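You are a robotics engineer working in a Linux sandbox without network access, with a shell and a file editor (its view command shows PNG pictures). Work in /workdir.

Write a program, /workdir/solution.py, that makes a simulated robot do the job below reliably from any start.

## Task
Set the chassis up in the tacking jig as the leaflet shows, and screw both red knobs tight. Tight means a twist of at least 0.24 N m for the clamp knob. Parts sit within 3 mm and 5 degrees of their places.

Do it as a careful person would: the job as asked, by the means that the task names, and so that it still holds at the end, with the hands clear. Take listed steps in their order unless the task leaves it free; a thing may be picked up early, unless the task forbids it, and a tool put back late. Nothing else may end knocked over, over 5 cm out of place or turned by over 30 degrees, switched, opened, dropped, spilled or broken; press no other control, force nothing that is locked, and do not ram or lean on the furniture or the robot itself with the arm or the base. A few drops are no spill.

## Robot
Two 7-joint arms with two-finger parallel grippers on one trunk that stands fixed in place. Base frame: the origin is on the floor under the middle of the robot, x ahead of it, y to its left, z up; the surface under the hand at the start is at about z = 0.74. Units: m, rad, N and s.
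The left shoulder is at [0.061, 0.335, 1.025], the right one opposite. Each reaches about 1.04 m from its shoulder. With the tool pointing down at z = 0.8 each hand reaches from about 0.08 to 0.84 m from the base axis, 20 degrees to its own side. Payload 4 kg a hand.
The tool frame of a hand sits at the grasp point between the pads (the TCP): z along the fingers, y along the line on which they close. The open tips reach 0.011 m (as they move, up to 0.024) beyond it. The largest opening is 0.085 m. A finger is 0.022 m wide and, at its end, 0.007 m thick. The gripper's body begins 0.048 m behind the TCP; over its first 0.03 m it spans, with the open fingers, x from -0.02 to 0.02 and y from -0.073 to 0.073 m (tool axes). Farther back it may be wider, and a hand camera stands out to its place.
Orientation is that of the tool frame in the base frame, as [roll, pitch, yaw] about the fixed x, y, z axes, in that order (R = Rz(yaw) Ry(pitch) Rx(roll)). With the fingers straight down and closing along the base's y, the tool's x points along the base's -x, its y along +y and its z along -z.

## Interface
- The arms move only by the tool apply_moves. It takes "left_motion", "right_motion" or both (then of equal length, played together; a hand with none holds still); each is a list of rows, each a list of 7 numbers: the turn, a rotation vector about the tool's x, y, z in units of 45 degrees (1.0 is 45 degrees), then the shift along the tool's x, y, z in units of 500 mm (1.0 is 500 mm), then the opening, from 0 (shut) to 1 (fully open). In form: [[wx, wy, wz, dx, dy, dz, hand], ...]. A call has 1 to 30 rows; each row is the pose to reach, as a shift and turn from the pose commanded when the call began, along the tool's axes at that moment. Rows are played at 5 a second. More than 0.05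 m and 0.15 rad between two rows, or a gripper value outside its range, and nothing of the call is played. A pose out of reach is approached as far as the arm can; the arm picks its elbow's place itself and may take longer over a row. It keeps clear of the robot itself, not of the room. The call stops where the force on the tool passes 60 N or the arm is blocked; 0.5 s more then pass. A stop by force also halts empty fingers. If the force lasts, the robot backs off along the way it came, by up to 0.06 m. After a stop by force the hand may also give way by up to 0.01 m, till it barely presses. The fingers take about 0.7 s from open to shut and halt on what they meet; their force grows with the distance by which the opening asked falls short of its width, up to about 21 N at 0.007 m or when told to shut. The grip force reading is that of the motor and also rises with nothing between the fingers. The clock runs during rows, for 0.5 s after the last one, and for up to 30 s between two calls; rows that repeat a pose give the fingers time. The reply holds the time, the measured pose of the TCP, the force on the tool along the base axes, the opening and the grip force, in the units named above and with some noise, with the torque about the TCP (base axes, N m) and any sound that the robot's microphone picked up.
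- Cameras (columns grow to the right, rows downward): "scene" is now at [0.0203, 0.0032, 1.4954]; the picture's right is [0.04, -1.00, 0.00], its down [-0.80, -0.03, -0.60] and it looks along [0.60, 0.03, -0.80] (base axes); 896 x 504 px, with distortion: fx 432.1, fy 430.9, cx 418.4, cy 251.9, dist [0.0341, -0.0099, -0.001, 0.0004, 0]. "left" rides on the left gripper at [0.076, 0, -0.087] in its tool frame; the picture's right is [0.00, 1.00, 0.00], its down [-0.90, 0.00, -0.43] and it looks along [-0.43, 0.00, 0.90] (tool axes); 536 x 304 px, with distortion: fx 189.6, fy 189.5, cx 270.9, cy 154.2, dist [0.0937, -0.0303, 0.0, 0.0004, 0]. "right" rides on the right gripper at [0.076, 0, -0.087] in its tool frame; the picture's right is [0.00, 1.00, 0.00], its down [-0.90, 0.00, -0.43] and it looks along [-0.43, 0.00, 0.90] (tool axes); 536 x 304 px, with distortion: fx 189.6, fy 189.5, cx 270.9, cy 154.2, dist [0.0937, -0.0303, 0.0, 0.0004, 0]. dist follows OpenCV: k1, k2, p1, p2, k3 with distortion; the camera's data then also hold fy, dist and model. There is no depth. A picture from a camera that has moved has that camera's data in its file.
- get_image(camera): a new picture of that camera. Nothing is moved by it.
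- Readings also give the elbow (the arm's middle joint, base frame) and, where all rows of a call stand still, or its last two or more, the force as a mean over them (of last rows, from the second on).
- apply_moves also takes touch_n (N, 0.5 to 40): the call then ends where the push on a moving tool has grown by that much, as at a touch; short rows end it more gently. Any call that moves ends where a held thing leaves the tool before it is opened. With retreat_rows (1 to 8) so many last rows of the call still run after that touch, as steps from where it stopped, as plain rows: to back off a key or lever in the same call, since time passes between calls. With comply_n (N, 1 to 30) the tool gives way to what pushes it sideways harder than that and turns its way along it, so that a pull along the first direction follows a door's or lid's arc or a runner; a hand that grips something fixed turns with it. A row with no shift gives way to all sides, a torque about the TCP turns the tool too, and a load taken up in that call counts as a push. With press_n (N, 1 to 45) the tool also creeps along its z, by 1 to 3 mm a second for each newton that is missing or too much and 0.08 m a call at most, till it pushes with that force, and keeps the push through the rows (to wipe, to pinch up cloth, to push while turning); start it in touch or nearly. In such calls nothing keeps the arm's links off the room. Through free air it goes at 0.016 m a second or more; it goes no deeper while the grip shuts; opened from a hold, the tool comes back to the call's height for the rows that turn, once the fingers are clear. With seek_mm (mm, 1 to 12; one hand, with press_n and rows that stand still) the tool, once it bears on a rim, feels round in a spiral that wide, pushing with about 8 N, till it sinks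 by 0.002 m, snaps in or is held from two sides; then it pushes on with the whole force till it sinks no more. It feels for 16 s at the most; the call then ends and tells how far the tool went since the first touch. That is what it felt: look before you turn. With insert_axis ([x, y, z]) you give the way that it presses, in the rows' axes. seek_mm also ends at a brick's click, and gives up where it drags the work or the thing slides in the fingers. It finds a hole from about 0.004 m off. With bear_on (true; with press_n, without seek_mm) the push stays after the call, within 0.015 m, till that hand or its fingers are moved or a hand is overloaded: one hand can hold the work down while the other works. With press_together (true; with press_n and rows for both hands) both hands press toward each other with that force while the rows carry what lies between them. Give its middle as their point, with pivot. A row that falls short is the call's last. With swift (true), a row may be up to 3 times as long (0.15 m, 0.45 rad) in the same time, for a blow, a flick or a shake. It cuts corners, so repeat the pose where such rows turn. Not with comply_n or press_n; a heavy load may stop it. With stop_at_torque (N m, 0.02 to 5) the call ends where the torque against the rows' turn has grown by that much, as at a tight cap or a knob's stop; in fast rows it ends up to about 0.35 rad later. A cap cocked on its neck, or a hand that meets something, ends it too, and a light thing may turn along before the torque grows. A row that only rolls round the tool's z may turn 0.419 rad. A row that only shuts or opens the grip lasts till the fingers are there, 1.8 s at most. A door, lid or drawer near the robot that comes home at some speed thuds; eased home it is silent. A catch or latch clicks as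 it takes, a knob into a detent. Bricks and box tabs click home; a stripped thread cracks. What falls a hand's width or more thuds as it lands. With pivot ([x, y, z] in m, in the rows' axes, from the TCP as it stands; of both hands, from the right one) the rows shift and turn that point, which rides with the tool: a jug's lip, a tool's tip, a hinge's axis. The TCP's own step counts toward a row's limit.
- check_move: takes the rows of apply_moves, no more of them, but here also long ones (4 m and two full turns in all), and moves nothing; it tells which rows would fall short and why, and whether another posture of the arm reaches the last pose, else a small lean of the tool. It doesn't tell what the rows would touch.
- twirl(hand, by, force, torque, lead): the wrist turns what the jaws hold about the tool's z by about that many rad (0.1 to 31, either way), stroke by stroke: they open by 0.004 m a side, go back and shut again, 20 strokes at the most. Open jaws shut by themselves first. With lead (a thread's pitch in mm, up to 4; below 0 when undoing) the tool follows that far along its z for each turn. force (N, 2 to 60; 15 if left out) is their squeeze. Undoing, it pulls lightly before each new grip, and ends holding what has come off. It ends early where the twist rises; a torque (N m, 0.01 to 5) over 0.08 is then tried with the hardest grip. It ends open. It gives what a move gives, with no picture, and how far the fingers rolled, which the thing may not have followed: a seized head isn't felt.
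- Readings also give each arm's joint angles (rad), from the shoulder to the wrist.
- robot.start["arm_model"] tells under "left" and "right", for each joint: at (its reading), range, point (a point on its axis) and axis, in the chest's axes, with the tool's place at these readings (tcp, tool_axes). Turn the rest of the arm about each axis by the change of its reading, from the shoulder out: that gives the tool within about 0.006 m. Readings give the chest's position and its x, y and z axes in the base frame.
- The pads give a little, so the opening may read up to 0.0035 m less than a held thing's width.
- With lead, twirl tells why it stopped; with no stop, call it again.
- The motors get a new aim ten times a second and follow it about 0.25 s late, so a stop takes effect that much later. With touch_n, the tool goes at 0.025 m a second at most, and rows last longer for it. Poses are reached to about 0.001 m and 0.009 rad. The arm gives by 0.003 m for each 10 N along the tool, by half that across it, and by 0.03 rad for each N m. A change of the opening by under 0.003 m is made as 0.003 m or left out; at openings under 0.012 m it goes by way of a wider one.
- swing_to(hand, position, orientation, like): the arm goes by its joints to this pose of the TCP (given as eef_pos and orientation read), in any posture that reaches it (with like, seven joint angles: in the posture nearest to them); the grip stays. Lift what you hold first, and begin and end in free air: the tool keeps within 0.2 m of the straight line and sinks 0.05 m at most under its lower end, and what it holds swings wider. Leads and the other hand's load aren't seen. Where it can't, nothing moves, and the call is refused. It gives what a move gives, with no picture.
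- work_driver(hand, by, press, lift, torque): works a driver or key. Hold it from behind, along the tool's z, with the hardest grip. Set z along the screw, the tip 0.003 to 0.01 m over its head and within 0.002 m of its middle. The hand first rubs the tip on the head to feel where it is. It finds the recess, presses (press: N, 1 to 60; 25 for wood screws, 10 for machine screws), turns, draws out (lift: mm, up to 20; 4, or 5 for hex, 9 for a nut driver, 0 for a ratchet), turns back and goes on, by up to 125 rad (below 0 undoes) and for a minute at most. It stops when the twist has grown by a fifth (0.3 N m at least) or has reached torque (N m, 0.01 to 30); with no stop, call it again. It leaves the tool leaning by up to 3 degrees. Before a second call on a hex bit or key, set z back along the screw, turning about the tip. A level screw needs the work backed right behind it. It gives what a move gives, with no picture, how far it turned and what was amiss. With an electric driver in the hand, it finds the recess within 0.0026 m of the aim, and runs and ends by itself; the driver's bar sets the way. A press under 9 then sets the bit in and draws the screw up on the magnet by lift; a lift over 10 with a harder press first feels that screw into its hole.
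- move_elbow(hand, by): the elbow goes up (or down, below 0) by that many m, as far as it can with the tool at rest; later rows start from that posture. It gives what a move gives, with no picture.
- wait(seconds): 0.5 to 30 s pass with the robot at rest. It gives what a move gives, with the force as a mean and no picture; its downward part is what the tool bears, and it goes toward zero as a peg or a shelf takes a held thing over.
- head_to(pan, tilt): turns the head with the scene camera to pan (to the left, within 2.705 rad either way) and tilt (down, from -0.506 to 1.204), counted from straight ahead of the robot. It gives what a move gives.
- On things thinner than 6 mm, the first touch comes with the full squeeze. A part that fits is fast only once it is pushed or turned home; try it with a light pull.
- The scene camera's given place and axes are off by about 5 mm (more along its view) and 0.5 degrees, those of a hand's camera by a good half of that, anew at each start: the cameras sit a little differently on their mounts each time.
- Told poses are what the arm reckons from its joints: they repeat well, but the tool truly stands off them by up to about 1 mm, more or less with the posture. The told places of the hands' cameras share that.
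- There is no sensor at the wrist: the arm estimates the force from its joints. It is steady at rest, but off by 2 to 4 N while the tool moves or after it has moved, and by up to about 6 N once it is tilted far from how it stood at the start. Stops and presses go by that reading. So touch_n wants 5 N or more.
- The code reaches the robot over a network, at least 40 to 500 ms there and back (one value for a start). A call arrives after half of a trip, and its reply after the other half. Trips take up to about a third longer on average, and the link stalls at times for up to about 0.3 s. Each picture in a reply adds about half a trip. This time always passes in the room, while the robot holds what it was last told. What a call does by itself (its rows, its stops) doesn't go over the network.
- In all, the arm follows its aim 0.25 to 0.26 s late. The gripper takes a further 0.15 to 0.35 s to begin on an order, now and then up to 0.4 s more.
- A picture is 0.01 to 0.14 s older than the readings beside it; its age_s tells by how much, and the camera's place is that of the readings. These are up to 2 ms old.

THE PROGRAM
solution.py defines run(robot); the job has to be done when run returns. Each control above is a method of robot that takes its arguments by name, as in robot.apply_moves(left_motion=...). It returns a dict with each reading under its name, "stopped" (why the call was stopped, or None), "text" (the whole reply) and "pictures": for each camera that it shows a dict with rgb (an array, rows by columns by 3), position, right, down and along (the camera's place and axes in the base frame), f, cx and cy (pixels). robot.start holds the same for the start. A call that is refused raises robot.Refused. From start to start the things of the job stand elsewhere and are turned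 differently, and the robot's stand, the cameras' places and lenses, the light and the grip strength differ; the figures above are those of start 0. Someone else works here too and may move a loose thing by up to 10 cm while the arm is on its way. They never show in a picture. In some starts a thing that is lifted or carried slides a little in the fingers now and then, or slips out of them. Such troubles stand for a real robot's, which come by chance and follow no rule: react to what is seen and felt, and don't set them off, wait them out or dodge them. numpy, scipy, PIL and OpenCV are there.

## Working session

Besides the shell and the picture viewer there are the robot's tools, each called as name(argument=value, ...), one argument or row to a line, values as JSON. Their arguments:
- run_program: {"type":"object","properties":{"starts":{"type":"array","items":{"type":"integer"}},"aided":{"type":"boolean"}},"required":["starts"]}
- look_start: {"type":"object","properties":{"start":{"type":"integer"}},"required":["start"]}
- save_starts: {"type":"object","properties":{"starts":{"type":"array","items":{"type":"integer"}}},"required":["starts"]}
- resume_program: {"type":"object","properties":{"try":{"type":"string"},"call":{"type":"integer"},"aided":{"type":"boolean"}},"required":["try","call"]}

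Start 0 reads:
time: 0.0
left_eef_pos: [0.4267, 0.1716, 1.1173]
left_orientation: [3.142, 0.002, -3.14]
left_ft_force: [0.0, 0.0, 0.0]
left_wrist_torque: [0.0, 0.0, 0.0]
left_finger_gap: 0.0851
left_grasp_force: 0.1
left_joint angles: [0.138, 0.223, -0.349, 1.391, 0.077, 1.541, 2.658]
left_elbow: [0.151, 0.3229, 1.436]
right_eef_pos: [0.4916, -0.2327, 1.0427]
right_orientation: [3.141, 0.002, 3.14]
right_ft_force: [0.0, 0.0, 0.0]
right_wrist_torque: [0.0, 0.0, 0.0]
right_finger_gap: 0.0851
right_grasp_force: 0.0
right_joint angles: [-0.459, 0.562, -1.148, 1.445, 0.511, 1.457, 2.456]
right_elbow: [0.2518, -0.4349, 1.3839]
chest position: [0.0001, -0.0, 1.0247]
chest axes: [[1.0, -0.0002, 0.0], [0.0002, 1.0, 0.0], [0.0, 0.0, 1.0]]
head pan, tilt: [0.042, 0.922]
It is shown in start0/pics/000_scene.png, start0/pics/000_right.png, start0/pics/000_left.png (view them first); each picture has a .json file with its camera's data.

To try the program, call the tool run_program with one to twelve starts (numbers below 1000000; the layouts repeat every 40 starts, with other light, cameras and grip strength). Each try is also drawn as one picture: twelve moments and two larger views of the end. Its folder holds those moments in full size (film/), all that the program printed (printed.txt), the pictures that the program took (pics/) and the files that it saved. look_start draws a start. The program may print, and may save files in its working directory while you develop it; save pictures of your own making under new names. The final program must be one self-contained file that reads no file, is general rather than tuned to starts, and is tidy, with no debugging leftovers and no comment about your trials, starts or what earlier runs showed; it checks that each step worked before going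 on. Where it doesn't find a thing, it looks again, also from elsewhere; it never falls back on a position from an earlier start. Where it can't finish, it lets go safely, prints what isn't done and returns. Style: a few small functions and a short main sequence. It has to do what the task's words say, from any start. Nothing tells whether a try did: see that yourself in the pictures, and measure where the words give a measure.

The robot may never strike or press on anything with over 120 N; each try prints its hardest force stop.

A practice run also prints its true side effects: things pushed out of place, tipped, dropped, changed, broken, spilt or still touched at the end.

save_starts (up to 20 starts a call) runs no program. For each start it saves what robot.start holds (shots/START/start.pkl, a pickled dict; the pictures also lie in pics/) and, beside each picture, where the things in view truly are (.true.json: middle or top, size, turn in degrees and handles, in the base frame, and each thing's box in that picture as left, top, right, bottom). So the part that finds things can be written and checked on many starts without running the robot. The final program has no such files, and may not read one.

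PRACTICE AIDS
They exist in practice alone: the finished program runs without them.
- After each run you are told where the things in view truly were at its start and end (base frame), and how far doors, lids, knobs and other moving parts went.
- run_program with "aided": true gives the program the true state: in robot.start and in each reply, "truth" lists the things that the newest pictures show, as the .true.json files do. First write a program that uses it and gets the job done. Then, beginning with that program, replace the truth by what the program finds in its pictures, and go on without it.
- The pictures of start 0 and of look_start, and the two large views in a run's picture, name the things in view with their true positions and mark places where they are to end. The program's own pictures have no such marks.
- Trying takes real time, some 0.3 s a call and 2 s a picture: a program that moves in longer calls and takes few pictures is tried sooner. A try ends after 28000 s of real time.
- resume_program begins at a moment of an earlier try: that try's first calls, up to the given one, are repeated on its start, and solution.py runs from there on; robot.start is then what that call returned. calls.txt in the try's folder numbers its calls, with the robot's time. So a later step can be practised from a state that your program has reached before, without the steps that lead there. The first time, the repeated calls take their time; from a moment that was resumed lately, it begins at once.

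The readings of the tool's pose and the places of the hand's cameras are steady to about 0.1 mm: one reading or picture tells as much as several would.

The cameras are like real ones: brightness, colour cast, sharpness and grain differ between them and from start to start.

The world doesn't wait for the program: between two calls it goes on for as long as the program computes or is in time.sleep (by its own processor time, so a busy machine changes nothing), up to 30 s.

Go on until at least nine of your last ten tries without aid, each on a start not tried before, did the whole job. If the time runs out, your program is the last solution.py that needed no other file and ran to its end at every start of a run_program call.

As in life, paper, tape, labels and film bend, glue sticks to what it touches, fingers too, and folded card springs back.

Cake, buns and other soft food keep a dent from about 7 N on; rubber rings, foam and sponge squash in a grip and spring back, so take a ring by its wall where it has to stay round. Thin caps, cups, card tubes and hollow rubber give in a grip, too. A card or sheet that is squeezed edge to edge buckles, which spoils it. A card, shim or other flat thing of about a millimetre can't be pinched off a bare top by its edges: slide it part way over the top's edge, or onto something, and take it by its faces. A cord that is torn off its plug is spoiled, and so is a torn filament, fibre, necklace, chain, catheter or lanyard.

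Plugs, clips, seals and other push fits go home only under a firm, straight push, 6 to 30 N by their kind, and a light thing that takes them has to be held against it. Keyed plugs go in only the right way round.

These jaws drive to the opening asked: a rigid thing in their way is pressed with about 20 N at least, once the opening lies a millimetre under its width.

```bash
cd /workdir; ls -laR . | head -50; cat start0/pics/*.json
```

```text
.:
total 16
drwxr-xr-x  4 agent agent 4096 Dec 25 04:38 .
drwxr-xr-x 22 root  root  4096 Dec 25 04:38 ..
drwxr-xr-x  2 agent agent 4096 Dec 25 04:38 pics
drwxr-xr-x  3 agent agent 4096 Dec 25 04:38 start0

./pics:
total 8
drwxr-xr-x 2 agent agent 4096 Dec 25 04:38 .
drwxr-xr-x 4 agent agent 4096 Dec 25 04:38 ..

./start0:
total 12
drwxr-xr-x 3 agent agent 4096 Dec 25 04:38 .
drwxr-xr-x 4 agent agent 4096 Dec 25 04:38 ..
drwxr-xr-x 2 agent agent 4096 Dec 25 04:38 pics

./start0/pics:
total 1196
drwxr-xr-x 2 agent agent   4096 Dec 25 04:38 .
drwxr-xr-x 3 agent agent   4096 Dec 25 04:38 ..
-rw-r--r-- 1 agent agent    265 Jan  1  1970 000_left.json
-rw-r--r-- 1 agent agent 246115 Jan  1  1970 000_left.png
-rw-r--r-- 1 agent agent    269 Jan  1  1970 000_right.json
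-rw-r--r-- 1 agent agent 220912 Jan  1  1970 000_right.png
-rw-r--r-- 1 agent agent    274 Jan  1  1970 000_scene.json
-rw-r--r-- 1 agent agent 729826 Jan  1  1970 000_scene.png
{"position": [0.3504, 0.1725, 1.204], "right": [-0.0011, 1.0, 0.0005], "down": [0.9019, 0.0007, 0.432], "along": [0.432, 0.001, -0.9019], "f": 189.6, "cx": 270.9, "cy": 154.2, "fy": 189.5, "dist": [0.0937, -0.0303, 0.0, 0.0004, 0], "model": "radial", "age_s": 0.04}{"position": [0.415, -0.2321, 1.1285], "right": [0.0015, 1.0, 0.001], "down": [0.9016, -0.0017, 0.4328], "along": [0.4328, 0.0002, -0.9016], "f": 189.6, "cx": 270.9, "cy": 154.2, "fy": 189.5, "dist": [0.0937, -0.0303, 0.0, 0.0004, 0], "model": "radial", "age_s": 0.043}{"position": [0.0203, 0.0032, 1.4954], "right": [0.0414, -0.9991, 0.0], "down": [-0.7962, -0.033, -0.6042], "along": [0.6037, 0.025, -0.7969], "f": 432.1, "cx": 418.4, "cy": 251.9, "fy": 430.9, "dist": [0.0341, -0.0099, -0.001, 0.0004, 0], "model": "radial", "age_s": 0.039}
```

View /workdir/start0/pics/000_scene.png

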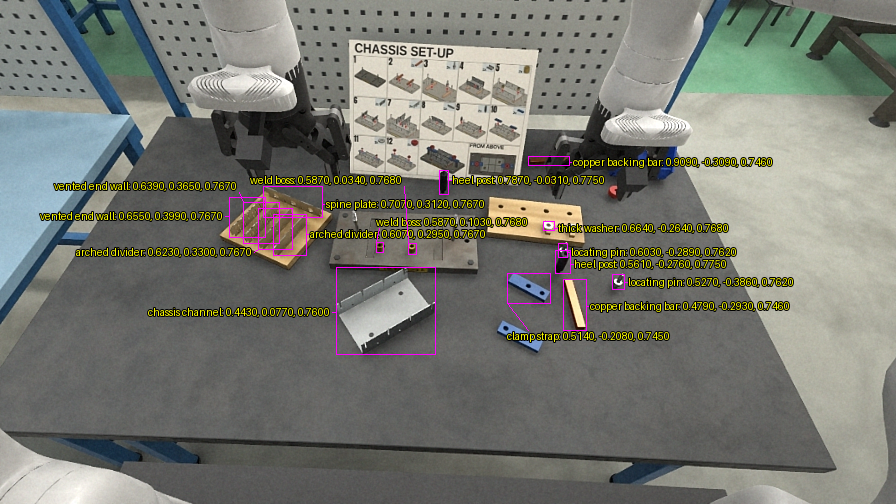

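View /workdir/start0/pics/000_right.png

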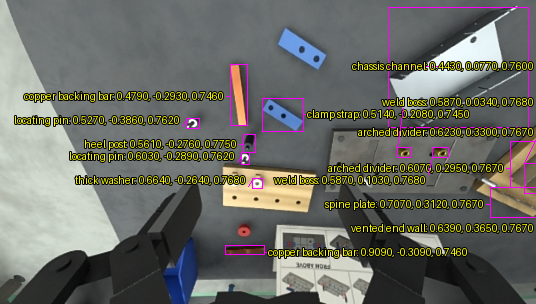

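View /workdir/start0/pics/000_left.png

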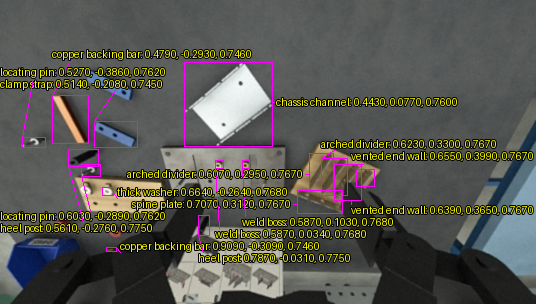

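save_starts(
  starts=[0,1,2,3,4,5,6,7,8,9,10,11,12,13,14,15,16,17,18,19],
)

```text
shots/0: start.pkl, pics/000_scene.true.json, pics/000_right.true.json, pics/000_left.true.json
shots/1: start.pkl, pics/000_scene.true.json, pics/000_right.true.json, pics/000_left.true.json
shots/2: start.pkl, pics/000_scene.true.json, pics/000_right.true.json, pics/000_left.true.json
shots/3: start.pkl, pics/000_scene.true.json, pics/000_right.true.json, pics/000_left.true.json
shots/4: start.pkl, pics/000_scene.true.json, pics/000_right.true.json, pics/000_left.true.json
shots/5: start.pkl, pics/000_scene.true.json, pics/000_right.true.json, pics/000_left.true.json
shots/6: start.pkl, pics/000_scene.true.json, pics/000_right.true.json, pics/000_left.true.json
shots/7: start.pkl, pics/000_scene.true.json, pics/000_right.true.json, pics/000_left.true.json
shots/8: start.pkl, pics/000_scene.true.json, pics/000_right.true.json, pics/000_left.true.json
shots/9: start.pkl, pics/000_scene.true.json, pics/000_right.true.json, pics/000_left.true.json
shots/10: start.pkl, pics/000_scene.true.json, pics/000_right.true.json, pics/000_left.true.json
shots/11: start.pkl, pics/000_scene.true.json, pics/000_right.true.json, pics/000_left.true.json
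shots/12: start.pkl, pics/000_scene.true.json, pics/000_right.true.json, pics/000_left.true.json
shots/13: start.pkl, pics/000_scene.true.json, pics/000_right.true.json, pics/000_left.true.json
shots/14: start.pkl, pics/000_scene.true.json, pics/000_right.true.json, pics/000_left.true.json
shots/15: start.pkl, pics/000_scene.true.json, pics/000_right.true.json, pics/000_left.true.json
shots/16: start.pkl, pics/000_scene.true.json, pics/000_right.true.json, pics/000_left.true.json
shots/17: start.pkl, pics/000_scene.true.json, pics/000_right.true.json, pics/000_left.true.json
shots/18: start.pkl, pics/000_scene.true.json, pics/000_right.true.json, pics/000_left.true.json
shots/19: start.pkl, pics/000_scene.true.json, pics/000_right.true.json, pics/000_left.true.json
```

```bash
cd /workdir; nproc; free -g; python3 -c "
import numpy, scipy, cv2, PIL, sys; print(sys.version, numpy.__version__, scipy.__version__, cv2.__version__, PIL.__version__)"; pip list 2>/dev/null | head -60
```

```text
2
               total        used        free      shared  buff/cache   available
Mem:               3           0           3           0           0           3
Swap:              0           0           0
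3.13.15 (main, Aug  5 2026, 12:25:43) [GCC 15.3.0] 2.3.5 1.16.1 4.12.0 12.3.0
```

```bash
cd /workdir; ls shots/0 shots/0/pics; cat shots/0/pics/000_scene.true.json | python3 -m json.tool --compact; echo; python3 -c "
import pickle
d=pickle.load(open('shots/0/start.pkl','rb'))
for k,v in d.items():
    if k=='pictures':
        for c,p in v.items(): print(c,{a:(b if a!='rgb' else b.shape) for a,b in p.items()})
    else: print(k,':',v)
"
```

```text
shots/0:
pics
start.pkl

shots/0/pics:
000_left.json
000_left.png
000_left.true.json
000_right.json
000_right.png
000_right.true.json
000_scene.json
000_scene.png
000_scene.true.json
{"time_s":0.0,"things":[{"name":"chassis channel","centre":[0.443,0.077,0.76],"size":[0.16,0.1,0.04],"yaw":-54.0,"tilt":0,"foot_top_z":[0.74,0.78],"box":[336,267,435,354]},{"name":"spine plate","centre":[0.707,0.312,0.767],"size":[0.156,0.002,0.038],"yaw":-115.0,"tilt":0,"foot_top_z":[0.748,0.786],"box":[263,186,322,217]},{"name":"vented end wall","centre":[0.655,0.399,0.767],"size":[0.108,0.002,0.038],"yaw":-25.0,"tilt":0,"foot_top_z":[0.748,0.786],"box":[229,197,265,237]},{"name":"arched divider","centre":[0.623,0.33,0.767],"size":[0.108,0.002,0.038],"yaw":-25.0,"tilt":0,"foot_top_z":[0.748,0.786],"box":[258,208,292,249]},{"name":"arched divider","centre":[0.607,0.295,0.767],"size":[0.108,0.002,0.038],"yaw":-25.0,"tilt":0,"foot_top_z":[0.748,0.786],"box":[273,214,306,255]},{"name":"vented end wall","centre":[0.639,0.365,0.767],"size":[0.108,0.002,0.038],"yaw":-25.0,"tilt":0,"foot_top_z":[0.748,0.786],"box":[243,202,279,243]},{"name":"copper backing bar","centre":[0.479,-0.293,0.746],"size":[0.016,0.11,0.012],"yaw":93.0,"tilt":0,"foot_top_z":[0.74,0.752],"box":[563,279,586,330]},{"name":"locating pin","centre":[0.603,-0.289,0.762],"size":[0.016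,0.016,0.044],"yaw":177.0,"tilt":0,"foot_top_z":[0.74,0.784],"box":[558,243,567,257]},{"name":"weld boss","centre":[0.587,0.103,0.768],"size":[0.016,0.016,0.016],"yaw":-177.0,"tilt":0,"foot_top_z":[0.76,0.776],"box":[376,242,383,252]},{"name":"heel post","centre":[0.561,-0.276,0.775],"size":[0.018,0.018,0.069],"yaw":84.0,"tilt":0,"foot_top_z":[0.74,0.809],"box":[555,250,570,273]},{"name":"clamp strap","centre":[0.514,-0.208,0.745],"size":[0.082,0.025,0.01],"yaw":-122.0,"tilt":0,"foot_top_z":[0.74,0.75],"box":[507,273,550,303]},{"name":"thick washer","centre":[0.664,-0.264,0.768],"size":[0.023,0.023,0.004],"yaw":-96.0,"tilt":0,"foot_top_z":[0.766,0.77],"box":[543,221,554,230]},{"name":"copper backing bar","centre":[0.909,-0.309,0.746],"size":[0.016,0.11,0.012],"yaw":-176.0,"tilt":0,"foot_top_z":[0.74,0.752],"box":[528,156,569,165]},{"name":"locating pin","centre":[0.527,-0.386,0.762],"size":[0.016,0.016,0.044],"yaw":-28.0,"tilt":0,"foot_top_z":[0.74,0.784],"box":[612,274,624,289]},{"name":"weld boss","centre":[0.587,0.034,0.768],"size":[0.016,0.016,0.016],"yaw":-148.0,"tilt":0,"foot_top_z":[0.76,0.776],"box":[408,243,416,254]},{"name":"heel post","centre":[0.787,-0.031,0.775],"size":[0.018,0.018,0.069],"yaw":-7.0,"tilt":0,"foot_top_z":[0.74,0.809],"box":[439,170,448,194]}]}

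stopped : None
text : time: 0.0
left_eef_pos: [0.4267, 0.1716, 1.1173]
left_orientation: [3.142, 0.002, -3.14]
left_ft_force: [0.0, 0.0, 0.0]
left_wrist_torque: [0.0, 0.0, 0.0]
left_finger_gap: 0.0851
left_grasp_force: 0.1
left_joint angles: [0.138, 0.223, -0.349, 1.391, 0.077, 1.541, 2.658]
left_elbow: [0.151, 0.3229, 1.436]
right_eef_pos: [0.4916, -0.2327, 1.0427]
right_orientation: [3.141, 0.002, 3.14]
right_ft_force: [0.0, 0.0, 0.0]
right_wrist_torque: [0.0, 0.0, 0.0]
right_finger_gap: 0.0851
right_grasp_force: 0.0
right_joint angles: [-0.459, 0.562, -1.148, 1.445, 0.511, 1.457, 2.456]
right_elbow: [0.2518, -0.4349, 1.3839]
chest position: [0.0001, -0.0, 1.0247]
chest axes: [[1.0, -0.0002, 0.0], [0.0002, 1.0, 0.0], [0.0, 0.0, 1.0]]
head pan, tilt: [0.042, 0.922]
time : 0.0
left_eef_pos : [0.4267, 0.1716, 1.1173]
left_orientation : [3.142, 0.002, -3.14]
left_ft_force : [0.0, 0.0, 0.0]
left_wrist_torque : [0.0, 0.0, 0.0]
left_finger_gap : 0.0851
left_grasp_force : 0.1
left_joint angles : [0.138, 0.223, -0.349, 1.391, 0.077, 1.541, 2.658]
left_elbow : [0.151, 0.3229, 1.436]
right_eef_pos : [0.4916, -0.2327, 1.0427]
right_orientation : [3.141, 0.002, 3.14]
right_ft_force : [0.0, 0.0, 0.0]
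right_wrist_torque : [0.0, 0.0, 0.0]
right_finger_gap : 0.0851
right_grasp_force : 0.0
right_joint angles : [-0.459, 0.562, -1.148, 1.445, 0.511, 1.457, 2.456]
right_elbow : [0.2518, -0.4349, 1.3839]
chest position : [0.0001, -0.0, 1.0247]
chest axes : [[1.0, -0.0002, 0.0], [0.0002, 1.0, 0.0], [0.0, 0.0, 1.0]]
head pan, tilt : [0.042, 0.922]
scene {'position': array([0.0203, 0.0032, 1.4954]), 'right': array([ 0.0414, -0.9991,  0.    ]), 'down': array([-0.7962, -0.033 , -0.6042]), 'along': array([ 0.6037,  0.025 , -0.7969]), 'f': 432.1, 'cx': 418.4, 'cy': 251.9, 'fy': 430.9, 'dist': array([ 0.0341, -0.0099, -0.001 ,  0.0004,  0.    ]), 'model': 'radial', 'age_s': 0.039, 'rgb': (504, 896, 3)}
right {'position': array([ 0.415 , -0.2321,  1.1285]), 'right': array([0.0015, 1.    , 0.001 ]), 'down': array([ 0.9016, -0.0017,  0.4328]), 'along': array([ 4.328e-01,  2.000e-04, -9.016e-01]), 'f': 189.6, 'cx': 270.9, 'cy': 154.2, 'fy': 189.5, 'dist': array([ 0.0937, -0.0303,  0.    ,  0.0004,  0.    ]), 'model': 'radial', 'age_s': 0.043, 'rgb': (304, 536, 3)}
left {'position': array([0.3504, 0.1725, 1.204 ]), 'right': array([-1.1e-03,  1.0e+00,  5.0e-04]), 'down': array([9.019e-01, 7.000e-04, 4.320e-01]), 'along': array([ 0.432 ,  0.001 , -0.9019]), 'f': 189.6, 'cx': 270.9, 'cy': 154.2, 'fy': 189.5, 'dist': array([ 0.0937, -0.0303,  0.    ,  0.0004,  0.    ]), 'model': 'radial', 'age_s': 0.04, 'rgb': (304, 536, 3)}
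arm_model : {'left': {'at': [0.13806, 0.22288, -0.34941, 1.39015, 0.07627, 1.5406, 2.65849], 'range': [[-3.05433, 3.05433], [-2.19911, 2.19911], [-3.05433, 3.05433], [0.03491, 2.53073], [-3.05433, 3.05433], [-2.04204, 2.04204], [-3.05433, 3.05433]], 'point': [[0.06, 0.33, -0.1284], [0.0607, 0.3353, 0.0], [0.1077, 0.3352, 0.2052], [0.1508, 0.3232, 0.4108], [0.3325, 0.2211, 0.4052], [0.4263, 0.1718, 0.4022], [0.4264, 0.1717, 0.2347]], 'axis': [[0.0, 0.0, -1.0], [0.1376, 0.9905, 0.0], [0.2189, -0.0304, 0.9753], [0.4599, 0.8847, -0.0757], [0.8859, -0.463, -0.0291], [0.4632, 0.8862, 0.0004], [0.0011, -0.0001, -1.0]], 'slides': [False, False, False, False, False, False, False], 'tcp': [0.4265, 0.1717, 0.0927], 'tool_axes': [[-1.0, -0.0015, -0.0011], [-0.0015, 1.0, -0.0001], [0.0011, -0.0001, -1.0]]}, 'right': {'at': [-0.45885, 0.562, -1.1479, 1.44583, 0.51208, 1.45718, 2.45498], 'range': [[-3.05433, 3.05433], [-2.19911, 2.19911], [-3.05433, 3.05433], [0.03491, 2.53073], [-3.05433, 3.05433], [-2.04204, 2.04204], [-3.05433, 3.05433]], 'point': [[0.06, -0.33, -0.1284], [0.0576, -0.3348, 0.0], [0.1553, -0.3902, 0.178], [0.2526, -0.4353, 0.3591], [0.4096, -0.2996, 0.339], [0.491, -0.2328, 0.3272], [0.4913, -0.2326, 0.1597]], 'axis': [[0.0, 0.0, 1.0], [0.4429, 0.8966, 0.0], [-0.4778, 0.236, -0.8462], [-0.5101, 0.7096, 0.486], [-0.7691, -0.6293, 0.1115], [-0.6333, 0.7739, -0.0011], [-0.0022, -0.0004, 1.0]], 'slides': [False, False, False, False, False, False, False], 'tcp': [0.4916, -0.2326, 0.0177], 'tool_axes': [[-1.0, 0.0008, -0.0022], [0.0008, 1.0, 0.0004], [0.0022, 0.0004, -1.0]]}}
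```

save_starts(
  starts=[20,21,22,23,24,25,26,27,28,29,30,31,32,33,34,35,36,37,38,39],
)

```text
shots/20: start.pkl, pics/000_scene.true.json, pics/000_right.true.json, pics/000_left.true.json
shots/21: start.pkl, pics/000_scene.true.json, pics/000_right.true.json, pics/000_left.true.json
shots/22: start.pkl, pics/000_scene.true.json, pics/000_right.true.json, pics/000_left.true.json
shots/23: start.pkl, pics/000_scene.true.json, pics/000_right.true.json, pics/000_left.true.json
shots/24: start.pkl, pics/000_scene.true.json, pics/000_right.true.json, pics/000_left.true.json
shots/25: start.pkl, pics/000_scene.true.json, pics/000_right.true.json, pics/000_left.true.json
shots/26: start.pkl, pics/000_scene.true.json, pics/000_right.true.json, pics/000_left.true.json
shots/27: start.pkl, pics/000_scene.true.json, pics/000_right.true.json, pics/000_left.true.json
shots/28: start.pkl, pics/000_scene.true.json, pics/000_right.true.json, pics/000_left.true.json
shots/29: start.pkl, pics/000_scene.true.json, pics/000_right.true.json, pics/000_left.true.json
shots/30: start.pkl, pics/000_scene.true.json, pics/000_right.true.json, pics/000_left.true.json
shots/31: start.pkl, pics/000_scene.true.json, pics/000_right.true.json, pics/000_left.true.json
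shots/32: start.pkl, pics/000_scene.true.json, pics/000_right.true.json, pics/000_left.true.json
shots/33: start.pkl, pics/000_scene.true.json, pics/000_right.true.json, pics/000_left.true.json
shots/34: start.pkl, pics/000_scene.true.json, pics/000_right.true.json, pics/000_left.true.json
shots/35: start.pkl, pics/000_scene.true.json, pics/000_right.true.json, pics/000_left.true.json
shots/36: start.pkl, pics/000_scene.true.json, pics/000_right.true.json, pics/000_left.true.json
shots/37: start.pkl, pics/000_scene.true.json, pics/000_right.true.json, pics/000_left.true.json
shots/38: start.pkl, pics/000_scene.true.json, pics/000_right.true.json, pics/000_left.true.json
shots/39: start.pkl, pics/000_scene.true.json, pics/000_right.true.json, pics/000_left.true.json
```

```bash
cd /workdir; mkdir -p v; python3 -c "
from PIL import Image
im=Image.open('shots/0/pics/000_scene.png'); 
im.crop((335,30,555,190)).resize((1540,1120),Image.LANCZOS).save('v/a.png')
im.crop((200,140,700,380)).resize((1750,840),Image.LANCZOS).save('v/b.png')
"
python3 - <<E
import json,glob,collections
c=collections.Counter()
ex={}
for f in glob.glob('/workdir/shots/*/pics/*.true.json'):
    for t in json.load(open(f))['things']:
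        c[t['name']]+=1; ex.setdefault(t['name'],set()).add((tuple(t['size']),tuple(t['foot_top_z']),tuple(k for k in t if k not in ('name','centre','size','yaw','tilt','foot_top_z','box'))))
for k in c: print(k,c[k],ex[k])
E
```

```text
chassis channel 120 {((0.16, 0.1, 0.04), (0.74, 0.78), ())}
spine plate 120 {((0.156, 0.002, 0.038), (0.748, 0.786), ())}
vented end wall 240 {((0.108, 0.002, 0.038), (0.748, 0.786), ())}
arched divider 240 {((0.108, 0.002, 0.038), (0.748, 0.786), ())}
copper backing bar 240 {((0.016, 0.11, 0.012), (0.74, 0.752), ())}
locating pin 240 {((0.016, 0.016, 0.044), (0.74, 0.784), ()), ((0.016, 0.016, 0.044), (0.744, 0.79), ()), ((0.016, 0.016, 0.044), (0.745, 0.79), ()), ((0.016, 0.016, 0.044), (0.738, 0.757), ())}
weld boss 240 {((0.016, 0.016, 0.016), (0.74, 0.756), ()), ((0.016, 0.016, 0.016), (0.76, 0.776), ()), ((0.016, 0.016, 0.016), (0.755, 0.776), ()), ((0.016, 0.016, 0.016), (0.752, 0.768), ()), ((0.016, 0.016, 0.016), (0.738, 0.758), ()), ((0.016, 0.016, 0.016), (0.758, 0.774), ()), ((0.016, 0.016, 0.016), (0.756, 0.772), ())}
heel post 240 {((0.018, 0.018, 0.069), (0.738, 0.759), ()), ((0.018, 0.018, 0.069), (0.74, 0.809), ())}
clamp strap 120 {((0.082, 0.025, 0.01), (0.74, 0.75), ())}
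thick washer 120 {((0.023, 0.023, 0.004), (0.766, 0.77), ())}
```

View /workdir/v/a.png

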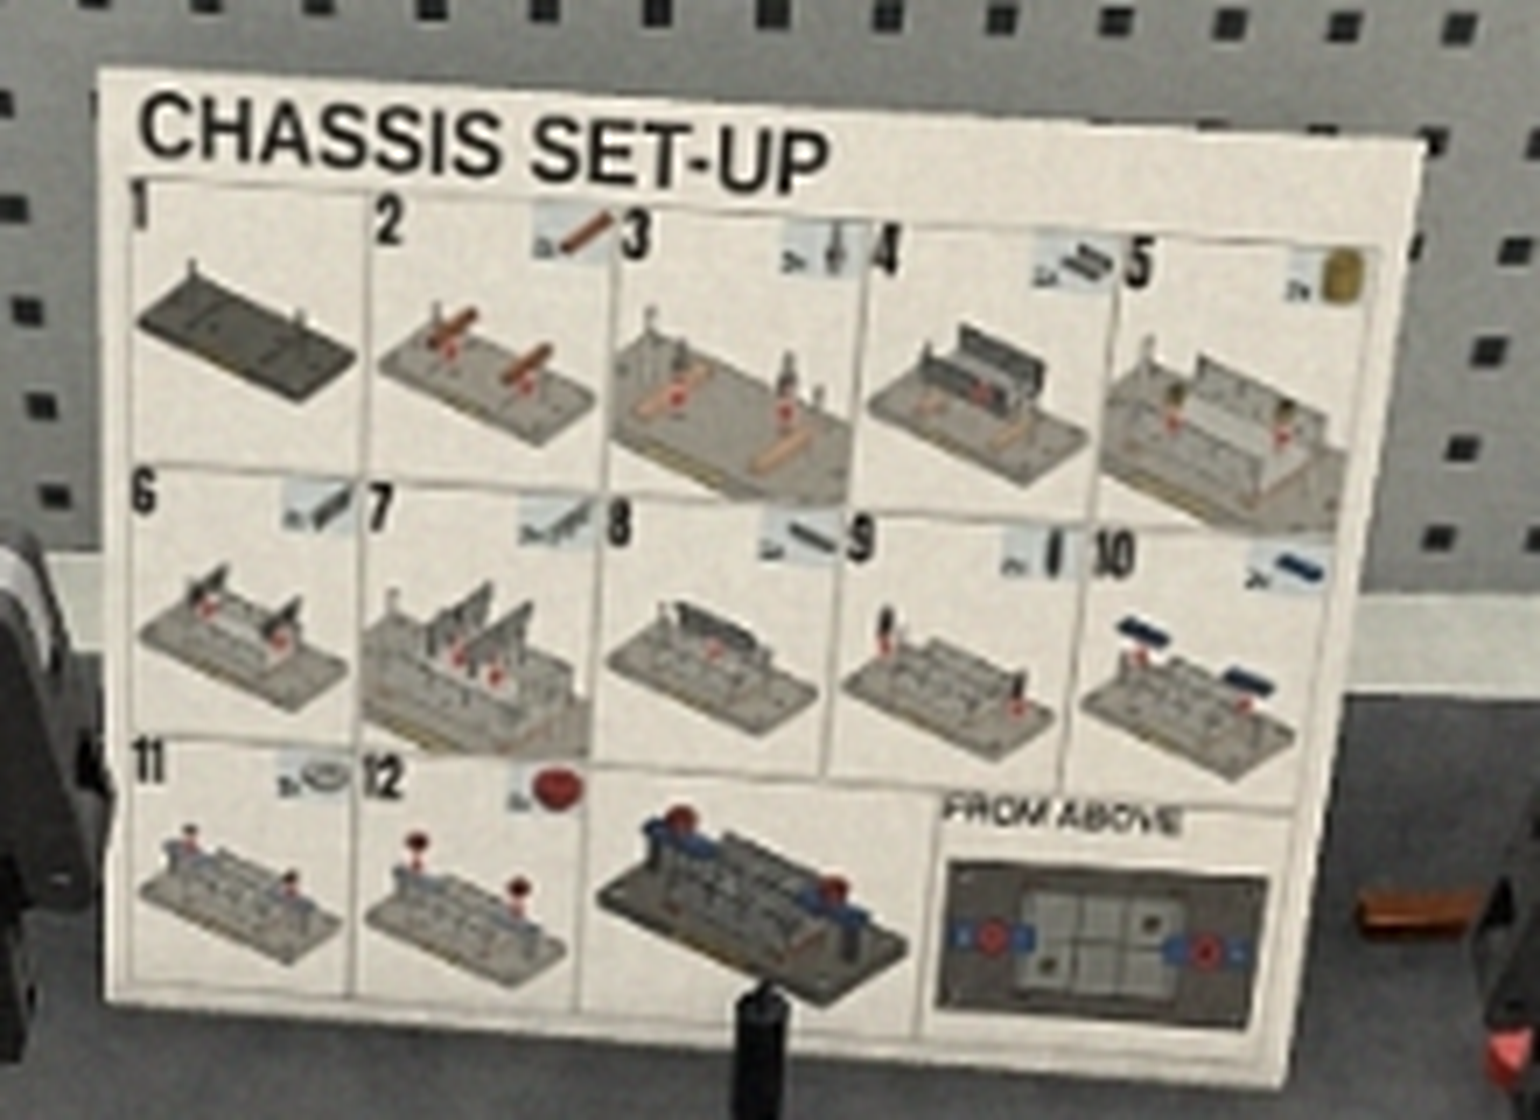

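View /workdir/v/b.png

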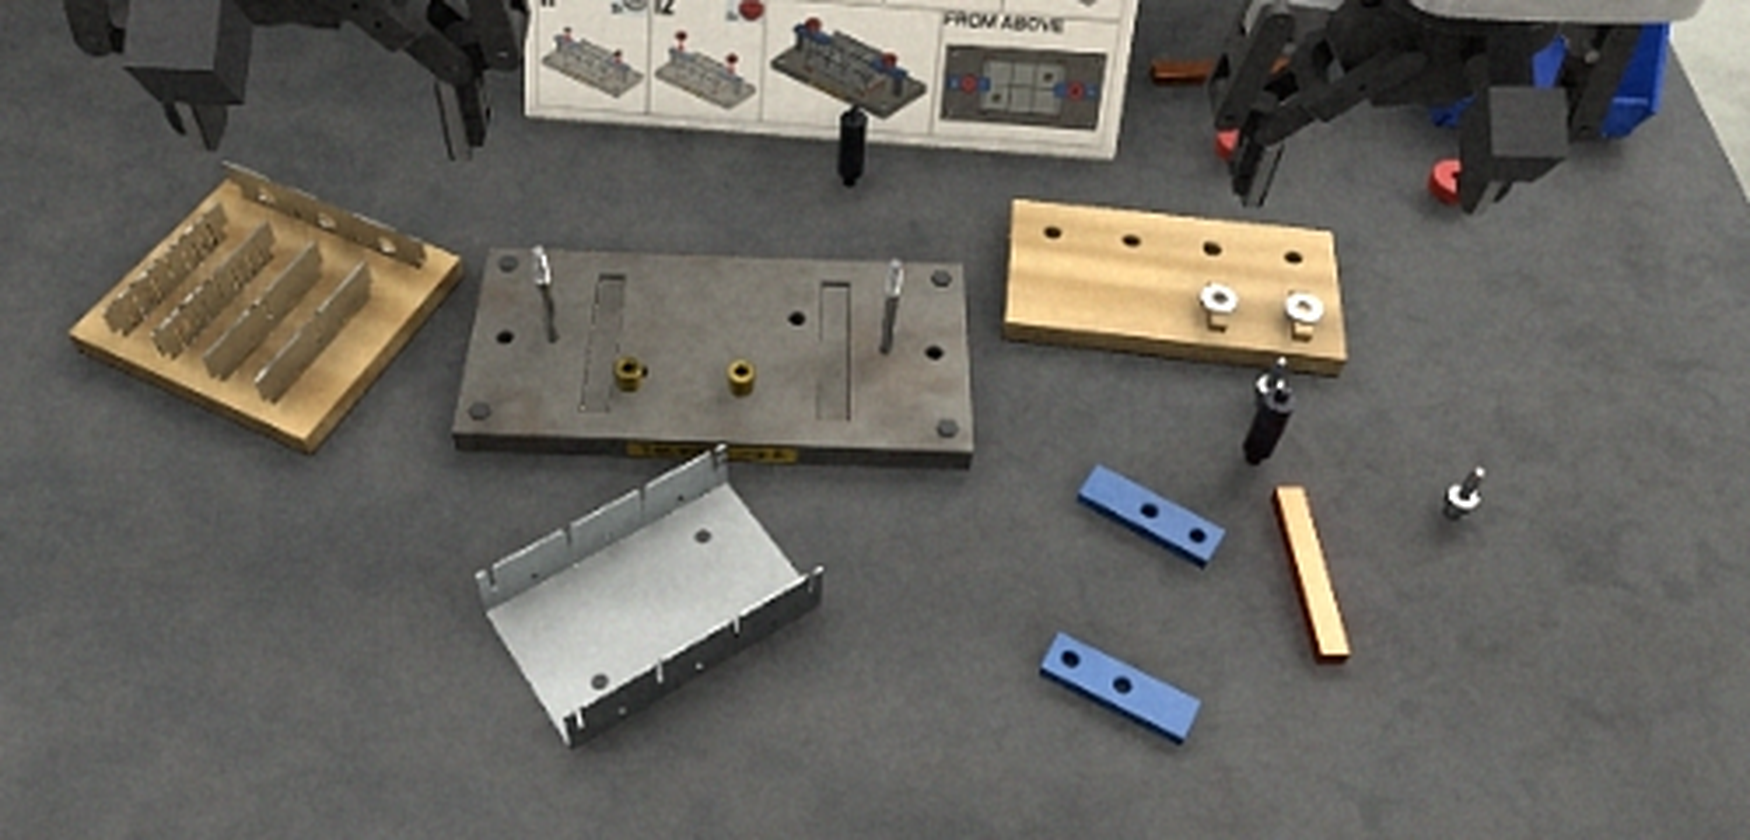

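```bash
cd /workdir; python3 -c "
from PIL import Image, ImageDraw
for g in range(7):
    W=Image.new('RGB',(1800,1500))
    for i in range(6):
        s=g*6+i
        if s>=40: break
        im=Image.open(f'shots/{s}/pics/000_scene.png').crop((130,60,770,416)).resize((900,500),Image.LANCZOS)
        ImageDraw.Draw(im).text((5,5),str(s),fill='yellow',font_size=24)
        W.paste(im,((i%2)*900,(i//2)*500))
    W.save(f'v/g{g}.png')
"
python3 - <<E
import json,glob,collections
for s in range(40):
    T=json.load(open(f'/workdir/shots/{s}/pics/000_scene.true.json'))['things']
    print(s, '; '.join(f\"{t['name'].split()[-1][:4]} {t['centre'][0]:.2f},{t['centre'][1]:.2f},{t['centre'][2]:.3f} {t['yaw']:.0f}\"+(f\" T{t['tilt']}\" if t['tilt'] else '') for t in T if t['name'].split()[-1] not in('wall','divider')))
E
```

```text
  File "<stdin>", line 4
    print(s, '; '.join(f\"{t['name'].split()[-1][:4]} {t['centre'][0]:.2f},{t['centre'][1]:.2f},{t['centre'][2]:.3f} {t['yaw']:.0f}\"+(f\" T{t['tilt']}\" if t['tilt'] else '') for t in T if t['name'].split()[-1] not in('wall','divider')))
                         ^
SyntaxError: unexpected character after line continuation character
```

View /workdir/v/g0.png

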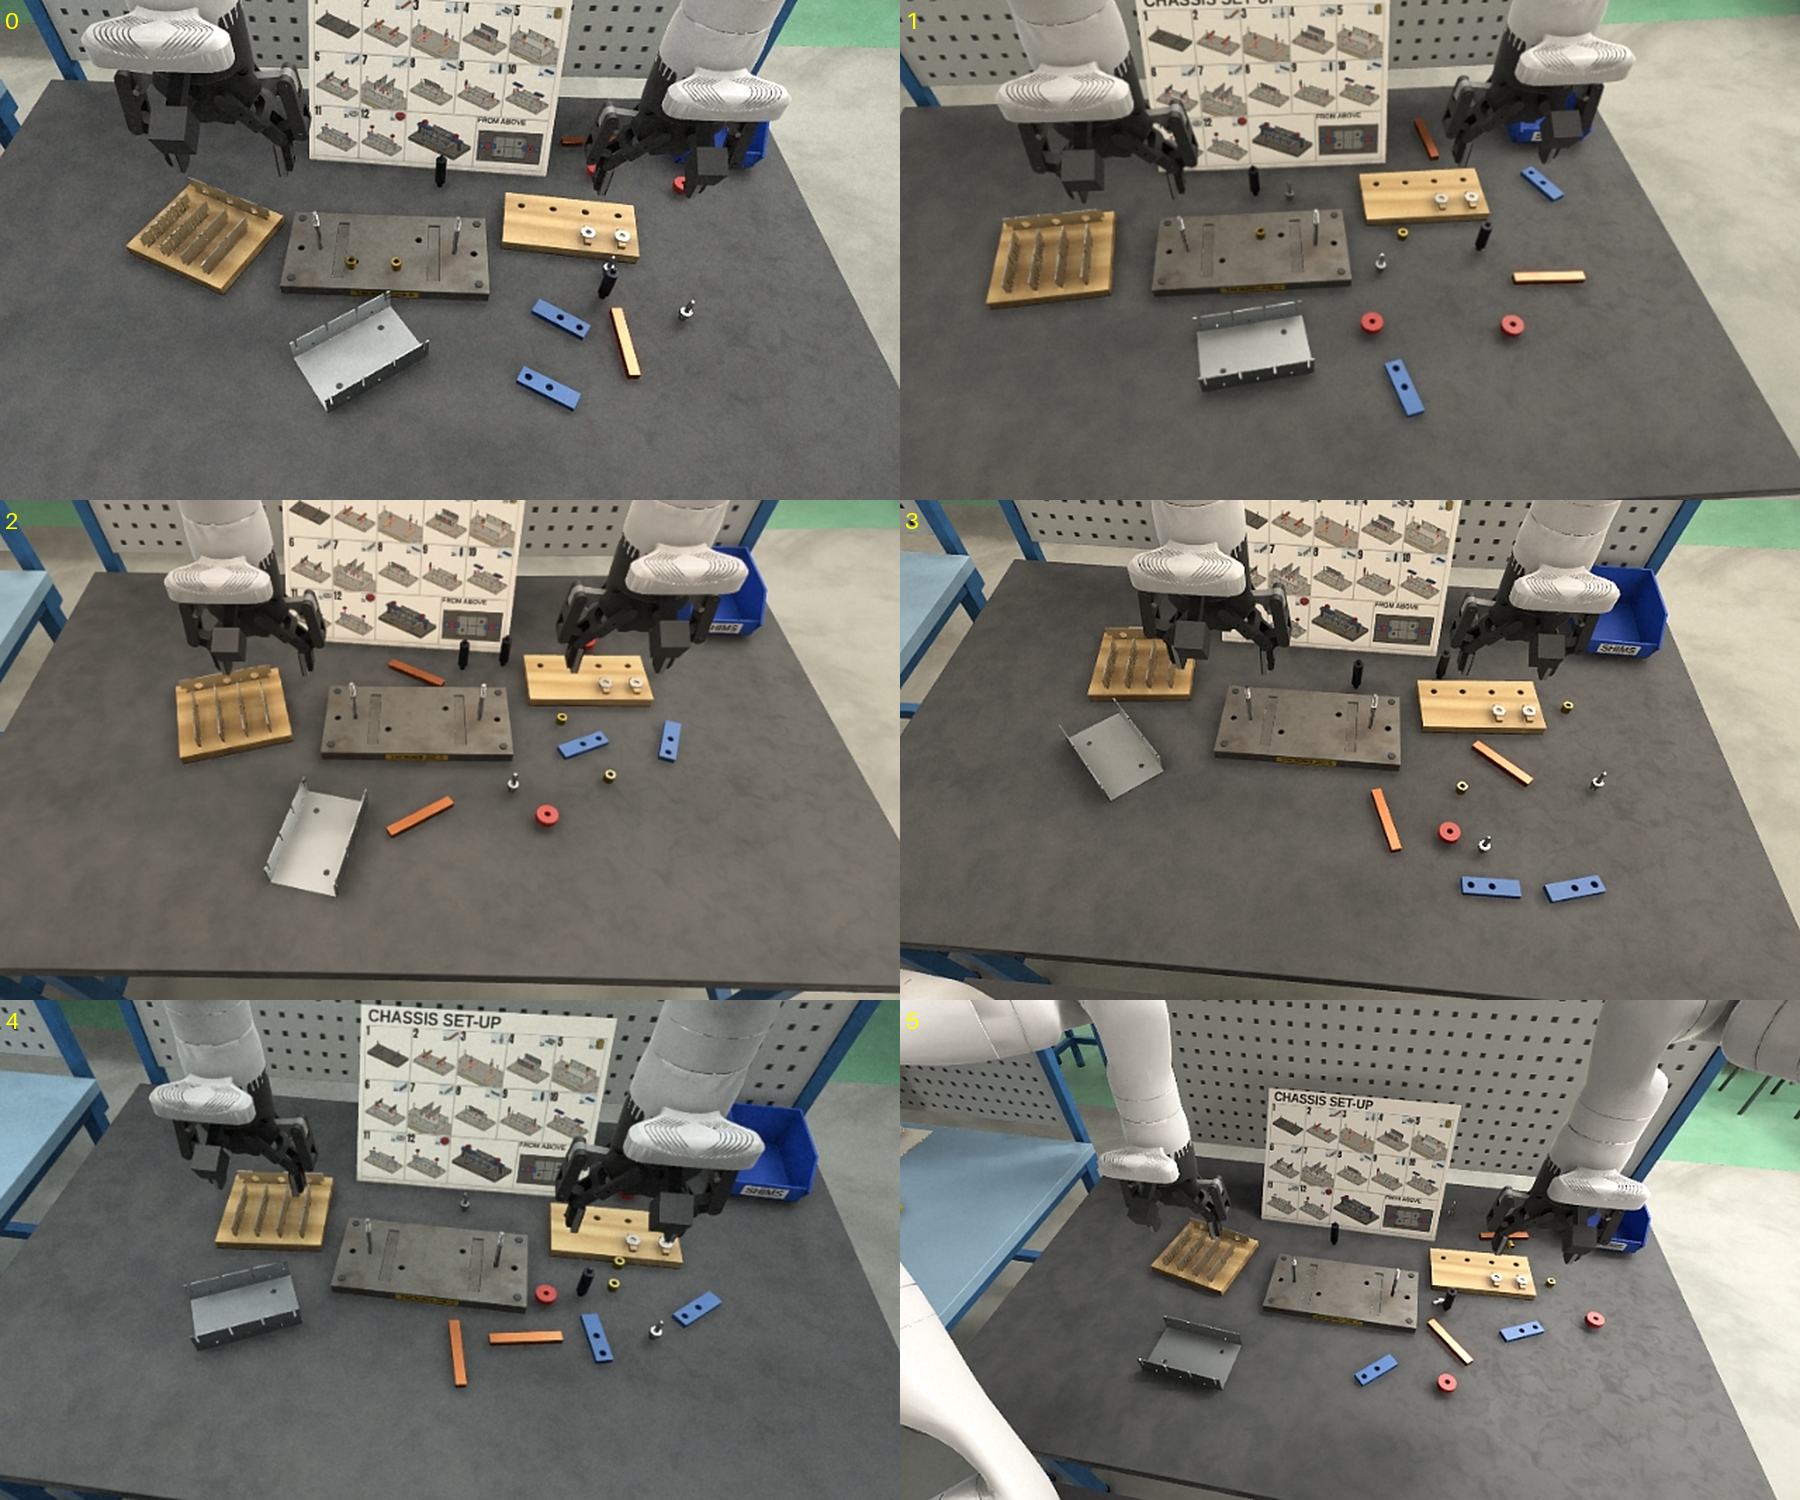

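```bash
cd /workdir; python3 - <<'E'
import json,glob,collections
for s in range(40):
    T=json.load(open(f'/workdir/shots/{s}/pics/000_scene.true.json'))['things']
    T=sorted(T,key=lambda t:t['name'])
    print(s, '; '.join(f"{t['name'].split()[-1][:4]} {t['centre'][0]*100:.0f},{t['centre'][1]*100:.0f}"+(f",{t['foot_top_z'][0]:.3f}" if t['foot_top_z'][0] not in (0.74,0.748,0.766) else '')+(f" {t['yaw']:.0f}" if t['name'].split()[-1] in ('channel','plate') else '')+(f" T{t['tilt']}" if t['tilt'] else '') for t in T if t['name'].split()[-1] not in('wall','divider')))
E
```

```text
0 chan 44,8 -54; stra 51,-21; bar 48,-29; bar 91,-31; post 56,-28; post 79,-3; pin 60,-29; pin 53,-39; plat 71,31 -115; wash 66,-26; boss 59,10,0.760; boss 59,3,0.760
1 chan 44,5 -83; stra 74,-47; bar 54,-42; bar 88,-29; post 76,4; post 61,-32; pin 74,-2; pin 57,-16; plat 69,37 -86; wash 70,-28; boss 64,4,0.760; boss 64,-20
2 chan 44,14 168; stra 63,-27; bar 79,0; bar 48,-1; post 81,-8; post 82,-16; pin 54,-15; pin 81,-44; plat 75,34 -74; wash 75,-33; boss 56,-30; boss 68,-24
3 chan 54,37 -137; stra 36,-35; bar 45,-8; bar 57,-27; post 73,-3; post 77,-18; pin 54,-42; pin 41,-23; plat 80,38 -84; wash 67,-27; boss 71,-40; boss 52,-20
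4 chan 49,33 -64; stra 59,-37; bar 50,-10; bar 46,-1; post 60,-19; post 83,-34; pin 76,1; pin 53,-30; plat 76,34 -85; wash 70,-28; boss 61,-24; boss 66,-26
5 chan 42,31 85; stra 59,-31; bar 86,-30; bar 54,-17; post 77,9; post 62,-17; pin 63,-16,0.738 T90; pin 92,-18; plat 73,35 -103; wash 70,-26; boss 83,-31,0.738 T90; boss 72,-38
6 chan 44,31 103; stra 87,-31; bar 54,-12; bar 54,-45; post 44,-19; post 52,-21; pin 82,3; pin 73,-49; plat 82,32 -88; wash 75,-31; boss 70,-2,0.760; boss 75,-43
7 chan 39,10 -154; stra 43,-24; bar 94,-35; bar 77,-6; post 78,-18; post 80,-35; pin 87,-31; pin 69,-56; plat 74,28 -68; wash 64,-39; boss 41,-33; boss 49,-26,0.738 T90
8 chan 49,26 -123; stra 55,-17; bar 68,-18; bar 40,-14; post 69,-37; post 90,-36; pin 82,8; pin 76,-8; plat 85,37 -93; wash 74,-26; boss 62,-8,0.760; boss 76,5
9 chan 37,11 47; stra 42,-10; bar 42,-3; bar 60,-26; post 78,16; post 73,-9; pin 49,11,0.738 T90; pin 31,-16; plat 73,41 -123; wash 69,-24; boss 54,-33,0.738 T90; boss 65,15,0.760
10 chan 51,22 92; stra 52,-30; bar 48,-6; bar 54,-17; post 92,-36; post 61,-49; pin 53,7; pin 56,-44; plat 79,34 -79; wash 75,-33; boss 65,7,0.755 T12; boss 65,-4,0.760
11 chan 44,33 179; stra 46,-39; bar 41,15; bar 43,-20; post 73,9; post 60,-36; pin 84,-18; pin 44,-10; plat 76,38 -90; wash 67,-26; boss 69,-38; boss 60,-15
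12 chan 48,32 -18; stra 54,8; bar 47,-32; bar 63,-7; post 65,-14; post 50,-10; pin 89,-16; pin 82,17; plat 83,44 -90; wash 75,-22; boss 77,15; boss 52,2
13 chan 37,31 4; stra 34,-36; bar 40,-24; bar 44,-10; post 70,-40; post 76,-5; pin 58,-34; pin 77,2; plat 76,35 -85; wash 68,-25; boss 52,-10; boss 63,-0,0.760
14 chan 40,29 108; stra 63,-24; bar 97,-18; bar 45,-15; post 53,1; post 50,-29; pin 64,-36; pin 64,-12; plat 78,42 -109; wash 75,-21; boss 81,18; boss 87,-17
15 chan 37,25 -31; stra 54,-34; bar 55,-22; bar 44,-3; post 58,-46; post 72,-41; pin 57,-42; pin 38,-42; plat 72,34 -93; wash 68,-25; boss 76,-32,0.758; boss 47,-23
16 chan 45,20 174; stra 60,-39; bar 45,-6; bar 58,-31; post 77,-18; post 91,-35; pin 76,-14; pin 74,4; plat 79,28 -93; wash 70,-36; boss 72,-47; boss 64,-43
17 chan 42,22 63; stra 55,-39; bar 77,11; bar 38,-30; post 72,-38; post 63,-39; pin 54,-26; pin 90,-24; plat 73,39 -81; wash 70,-26; boss 54,-9; boss 41,-13
18 chan 40,10 -141; stra 37,-34; bar 39,-14; bar 76,-17; post 48,-14; post 44,-19; pin 49,-46; pin 68,-24,0.745 T5; plat 79,29 -83; wash 70,-38; boss 48,-25; boss 56,-30
19 chan 52,41 -1; stra 50,-26; bar 55,-15; bar 51,21; post 62,-10; post 93,-14; pin 48,-1; pin 50,-8; plat 81,42 -85; wash 73,-27; boss 66,-9; boss 68,5,0.760
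20 chan 44,21 -31; stra 42,0; bar 53,-23; bar 44,-24; post 58,-46; post 49,-35; pin 44,-39; pin 66,-49; plat 73,33 -99; wash 70,-31; boss 66,12,0.760; boss 62,3,0.760
21 chan 43,2 24; stra 59,-45; bar 52,-13; bar 59,-26; post 38,-23; post 59,-20; pin 69,-32; pin 80,-9; plat 77,36 -83; wash 75,-33; boss 85,-33; boss 54,-43
22 chan 49,32 178; stra 54,-21; bar 53,18; bar 68,-43; post 77,-34; post 81,6; pin 79,30; pin 52,8; plat 83,45 -89; wash 77,-21; boss 60,-25; boss 74,-0,0.760
23 chan 49,25 -176; stra 62,-25; bar 50,-14; bar 40,-32; post 63,-17; post 70,-36; pin 78,-18; pin 84,8; plat 78,31 -82; wash 76,-34; boss 58,1; boss 47,-23
24 chan 42,7 23; stra 57,-24; bar 69,-47; bar 49,-6; post 80,-18; post 102,-31; pin 70,-22,0.744 T6; pin 64,-39; plat 84,34 -93; wash 72,-35; boss 58,6; boss 54,-34
25 chan 39,40 -96; stra 48,1; bar 57,-24; bar 45,-35; post 81,-20; post 63,-17,0.738 T90; pin 90,-19; pin 58,-11; plat 75,38 -94; wash 70,-23; boss 48,-33,0.752; boss 66,-2,0.760
26 chan 54,27 -80; stra 36,-9; bar 47,-2; bar 55,-33; post 48,-17; post 81,-41; pin 79,-16; pin 72,-53; plat 81,27 -94; wash 70,-38; boss 58,2,0.756; boss 48,-13
27 chan 41,20 -142; stra 47,-30; bar 77,-1; bar 73,13; post 54,-34; post 46,-43; pin 59,-22; pin 85,-37; plat 77,37 -97; wash 67,-28; boss 47,2; boss 57,-44
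28 chan 44,15 -153; stra 61,-34; bar 51,-5; bar 81,-2; post 55,-42; post 86,-32; pin 56,-36; pin 66,-28; plat 83,31 -89; wash 75,-33; boss 60,-23; boss 74,-46
29 chan 49,40 -51; stra 41,-9; bar 48,-27; bar 46,-9; post 53,-4; post 60,-21; pin 77,10; pin 47,-22; plat 76,38 -96; wash 68,-27; boss 56,-15; boss 56,5,0.760
30 chan 42,40 -7; stra 43,-32; bar 44,-3; bar 86,-39; post 55,-44; post 53,-13; pin 72,-44; pin 71,-2; plat 76,36 -100; wash 70,-27; boss 42,-9; boss 77,-42
31 chan 45,19 -89; stra 53,-26; bar 54,-12; bar 51,4; post 73,-4; post 75,-36; pin 86,-32; pin 77,0; plat 67,38 -118; wash 70,-23; boss 71,17; boss 64,-17
32 chan 45,37 -112; stra 45,20; bar 50,-23; bar 34,8; post 62,-20; post 74,1; pin 46,-30; pin 34,-5; plat 76,48 -88; wash 69,-18; boss 71,23; boss 53,-18
33 chan 55,33 -88; stra 79,-49; bar 76,-8; bar 48,-22; post 82,-33; post 56,-26; pin 76,4; pin 49,-47; plat 82,32 -96; wash 70,-31; boss 49,-15; boss 59,0,0.760
34 chan 41,39 -31; stra 40,0; bar 35,11; bar 53,-19; post 77,7; post 89,-30; pin 81,-29; pin 48,-3; plat 76,39 -92; wash 65,-28; boss 84,-19; boss 80,-19
35 chan 48,33 72; stra 54,-39; bar 36,-3; bar 41,8; post 83,-29; post 56,-13; pin 45,-23; pin 75,2; plat 78,42 -95; wash 70,-23; boss 65,6,0.760; boss 59,7,0.760
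36 chan 42,32 -20; stra 53,-34; bar 52,-24; bar 76,16; post 93,-14; post 88,-16; pin 78,9; pin 81,-14; plat 73,41 -95; wash 68,-18; boss 64,-34; boss 59,-28
37 chan 47,32 -1; stra 42,-27; bar 52,-37; bar 45,10; post 58,-17; post 77,-34; pin 46,-4; pin 79,-22; plat 77,32 -95; wash 64,-28; boss 80,-27; boss 41,-21
38 chan 36,26 -24; stra 46,9; bar 85,-28; bar 77,-41; post 47,-6; post 77,-13; pin 76,6; pin 57,-16; plat 76,38 -75; wash 70,-28; boss 47,-15; boss 84,-32,0.752
39 chan 49,28 94; stra 46,-40; bar 65,-40; bar 73,-52; post 37,-20; post 90,-23; pin 61,-28; pin 88,-40; plat 76,30 -91; wash 73,-31; boss 50,-11; boss 71,-50,0.738 T90
```

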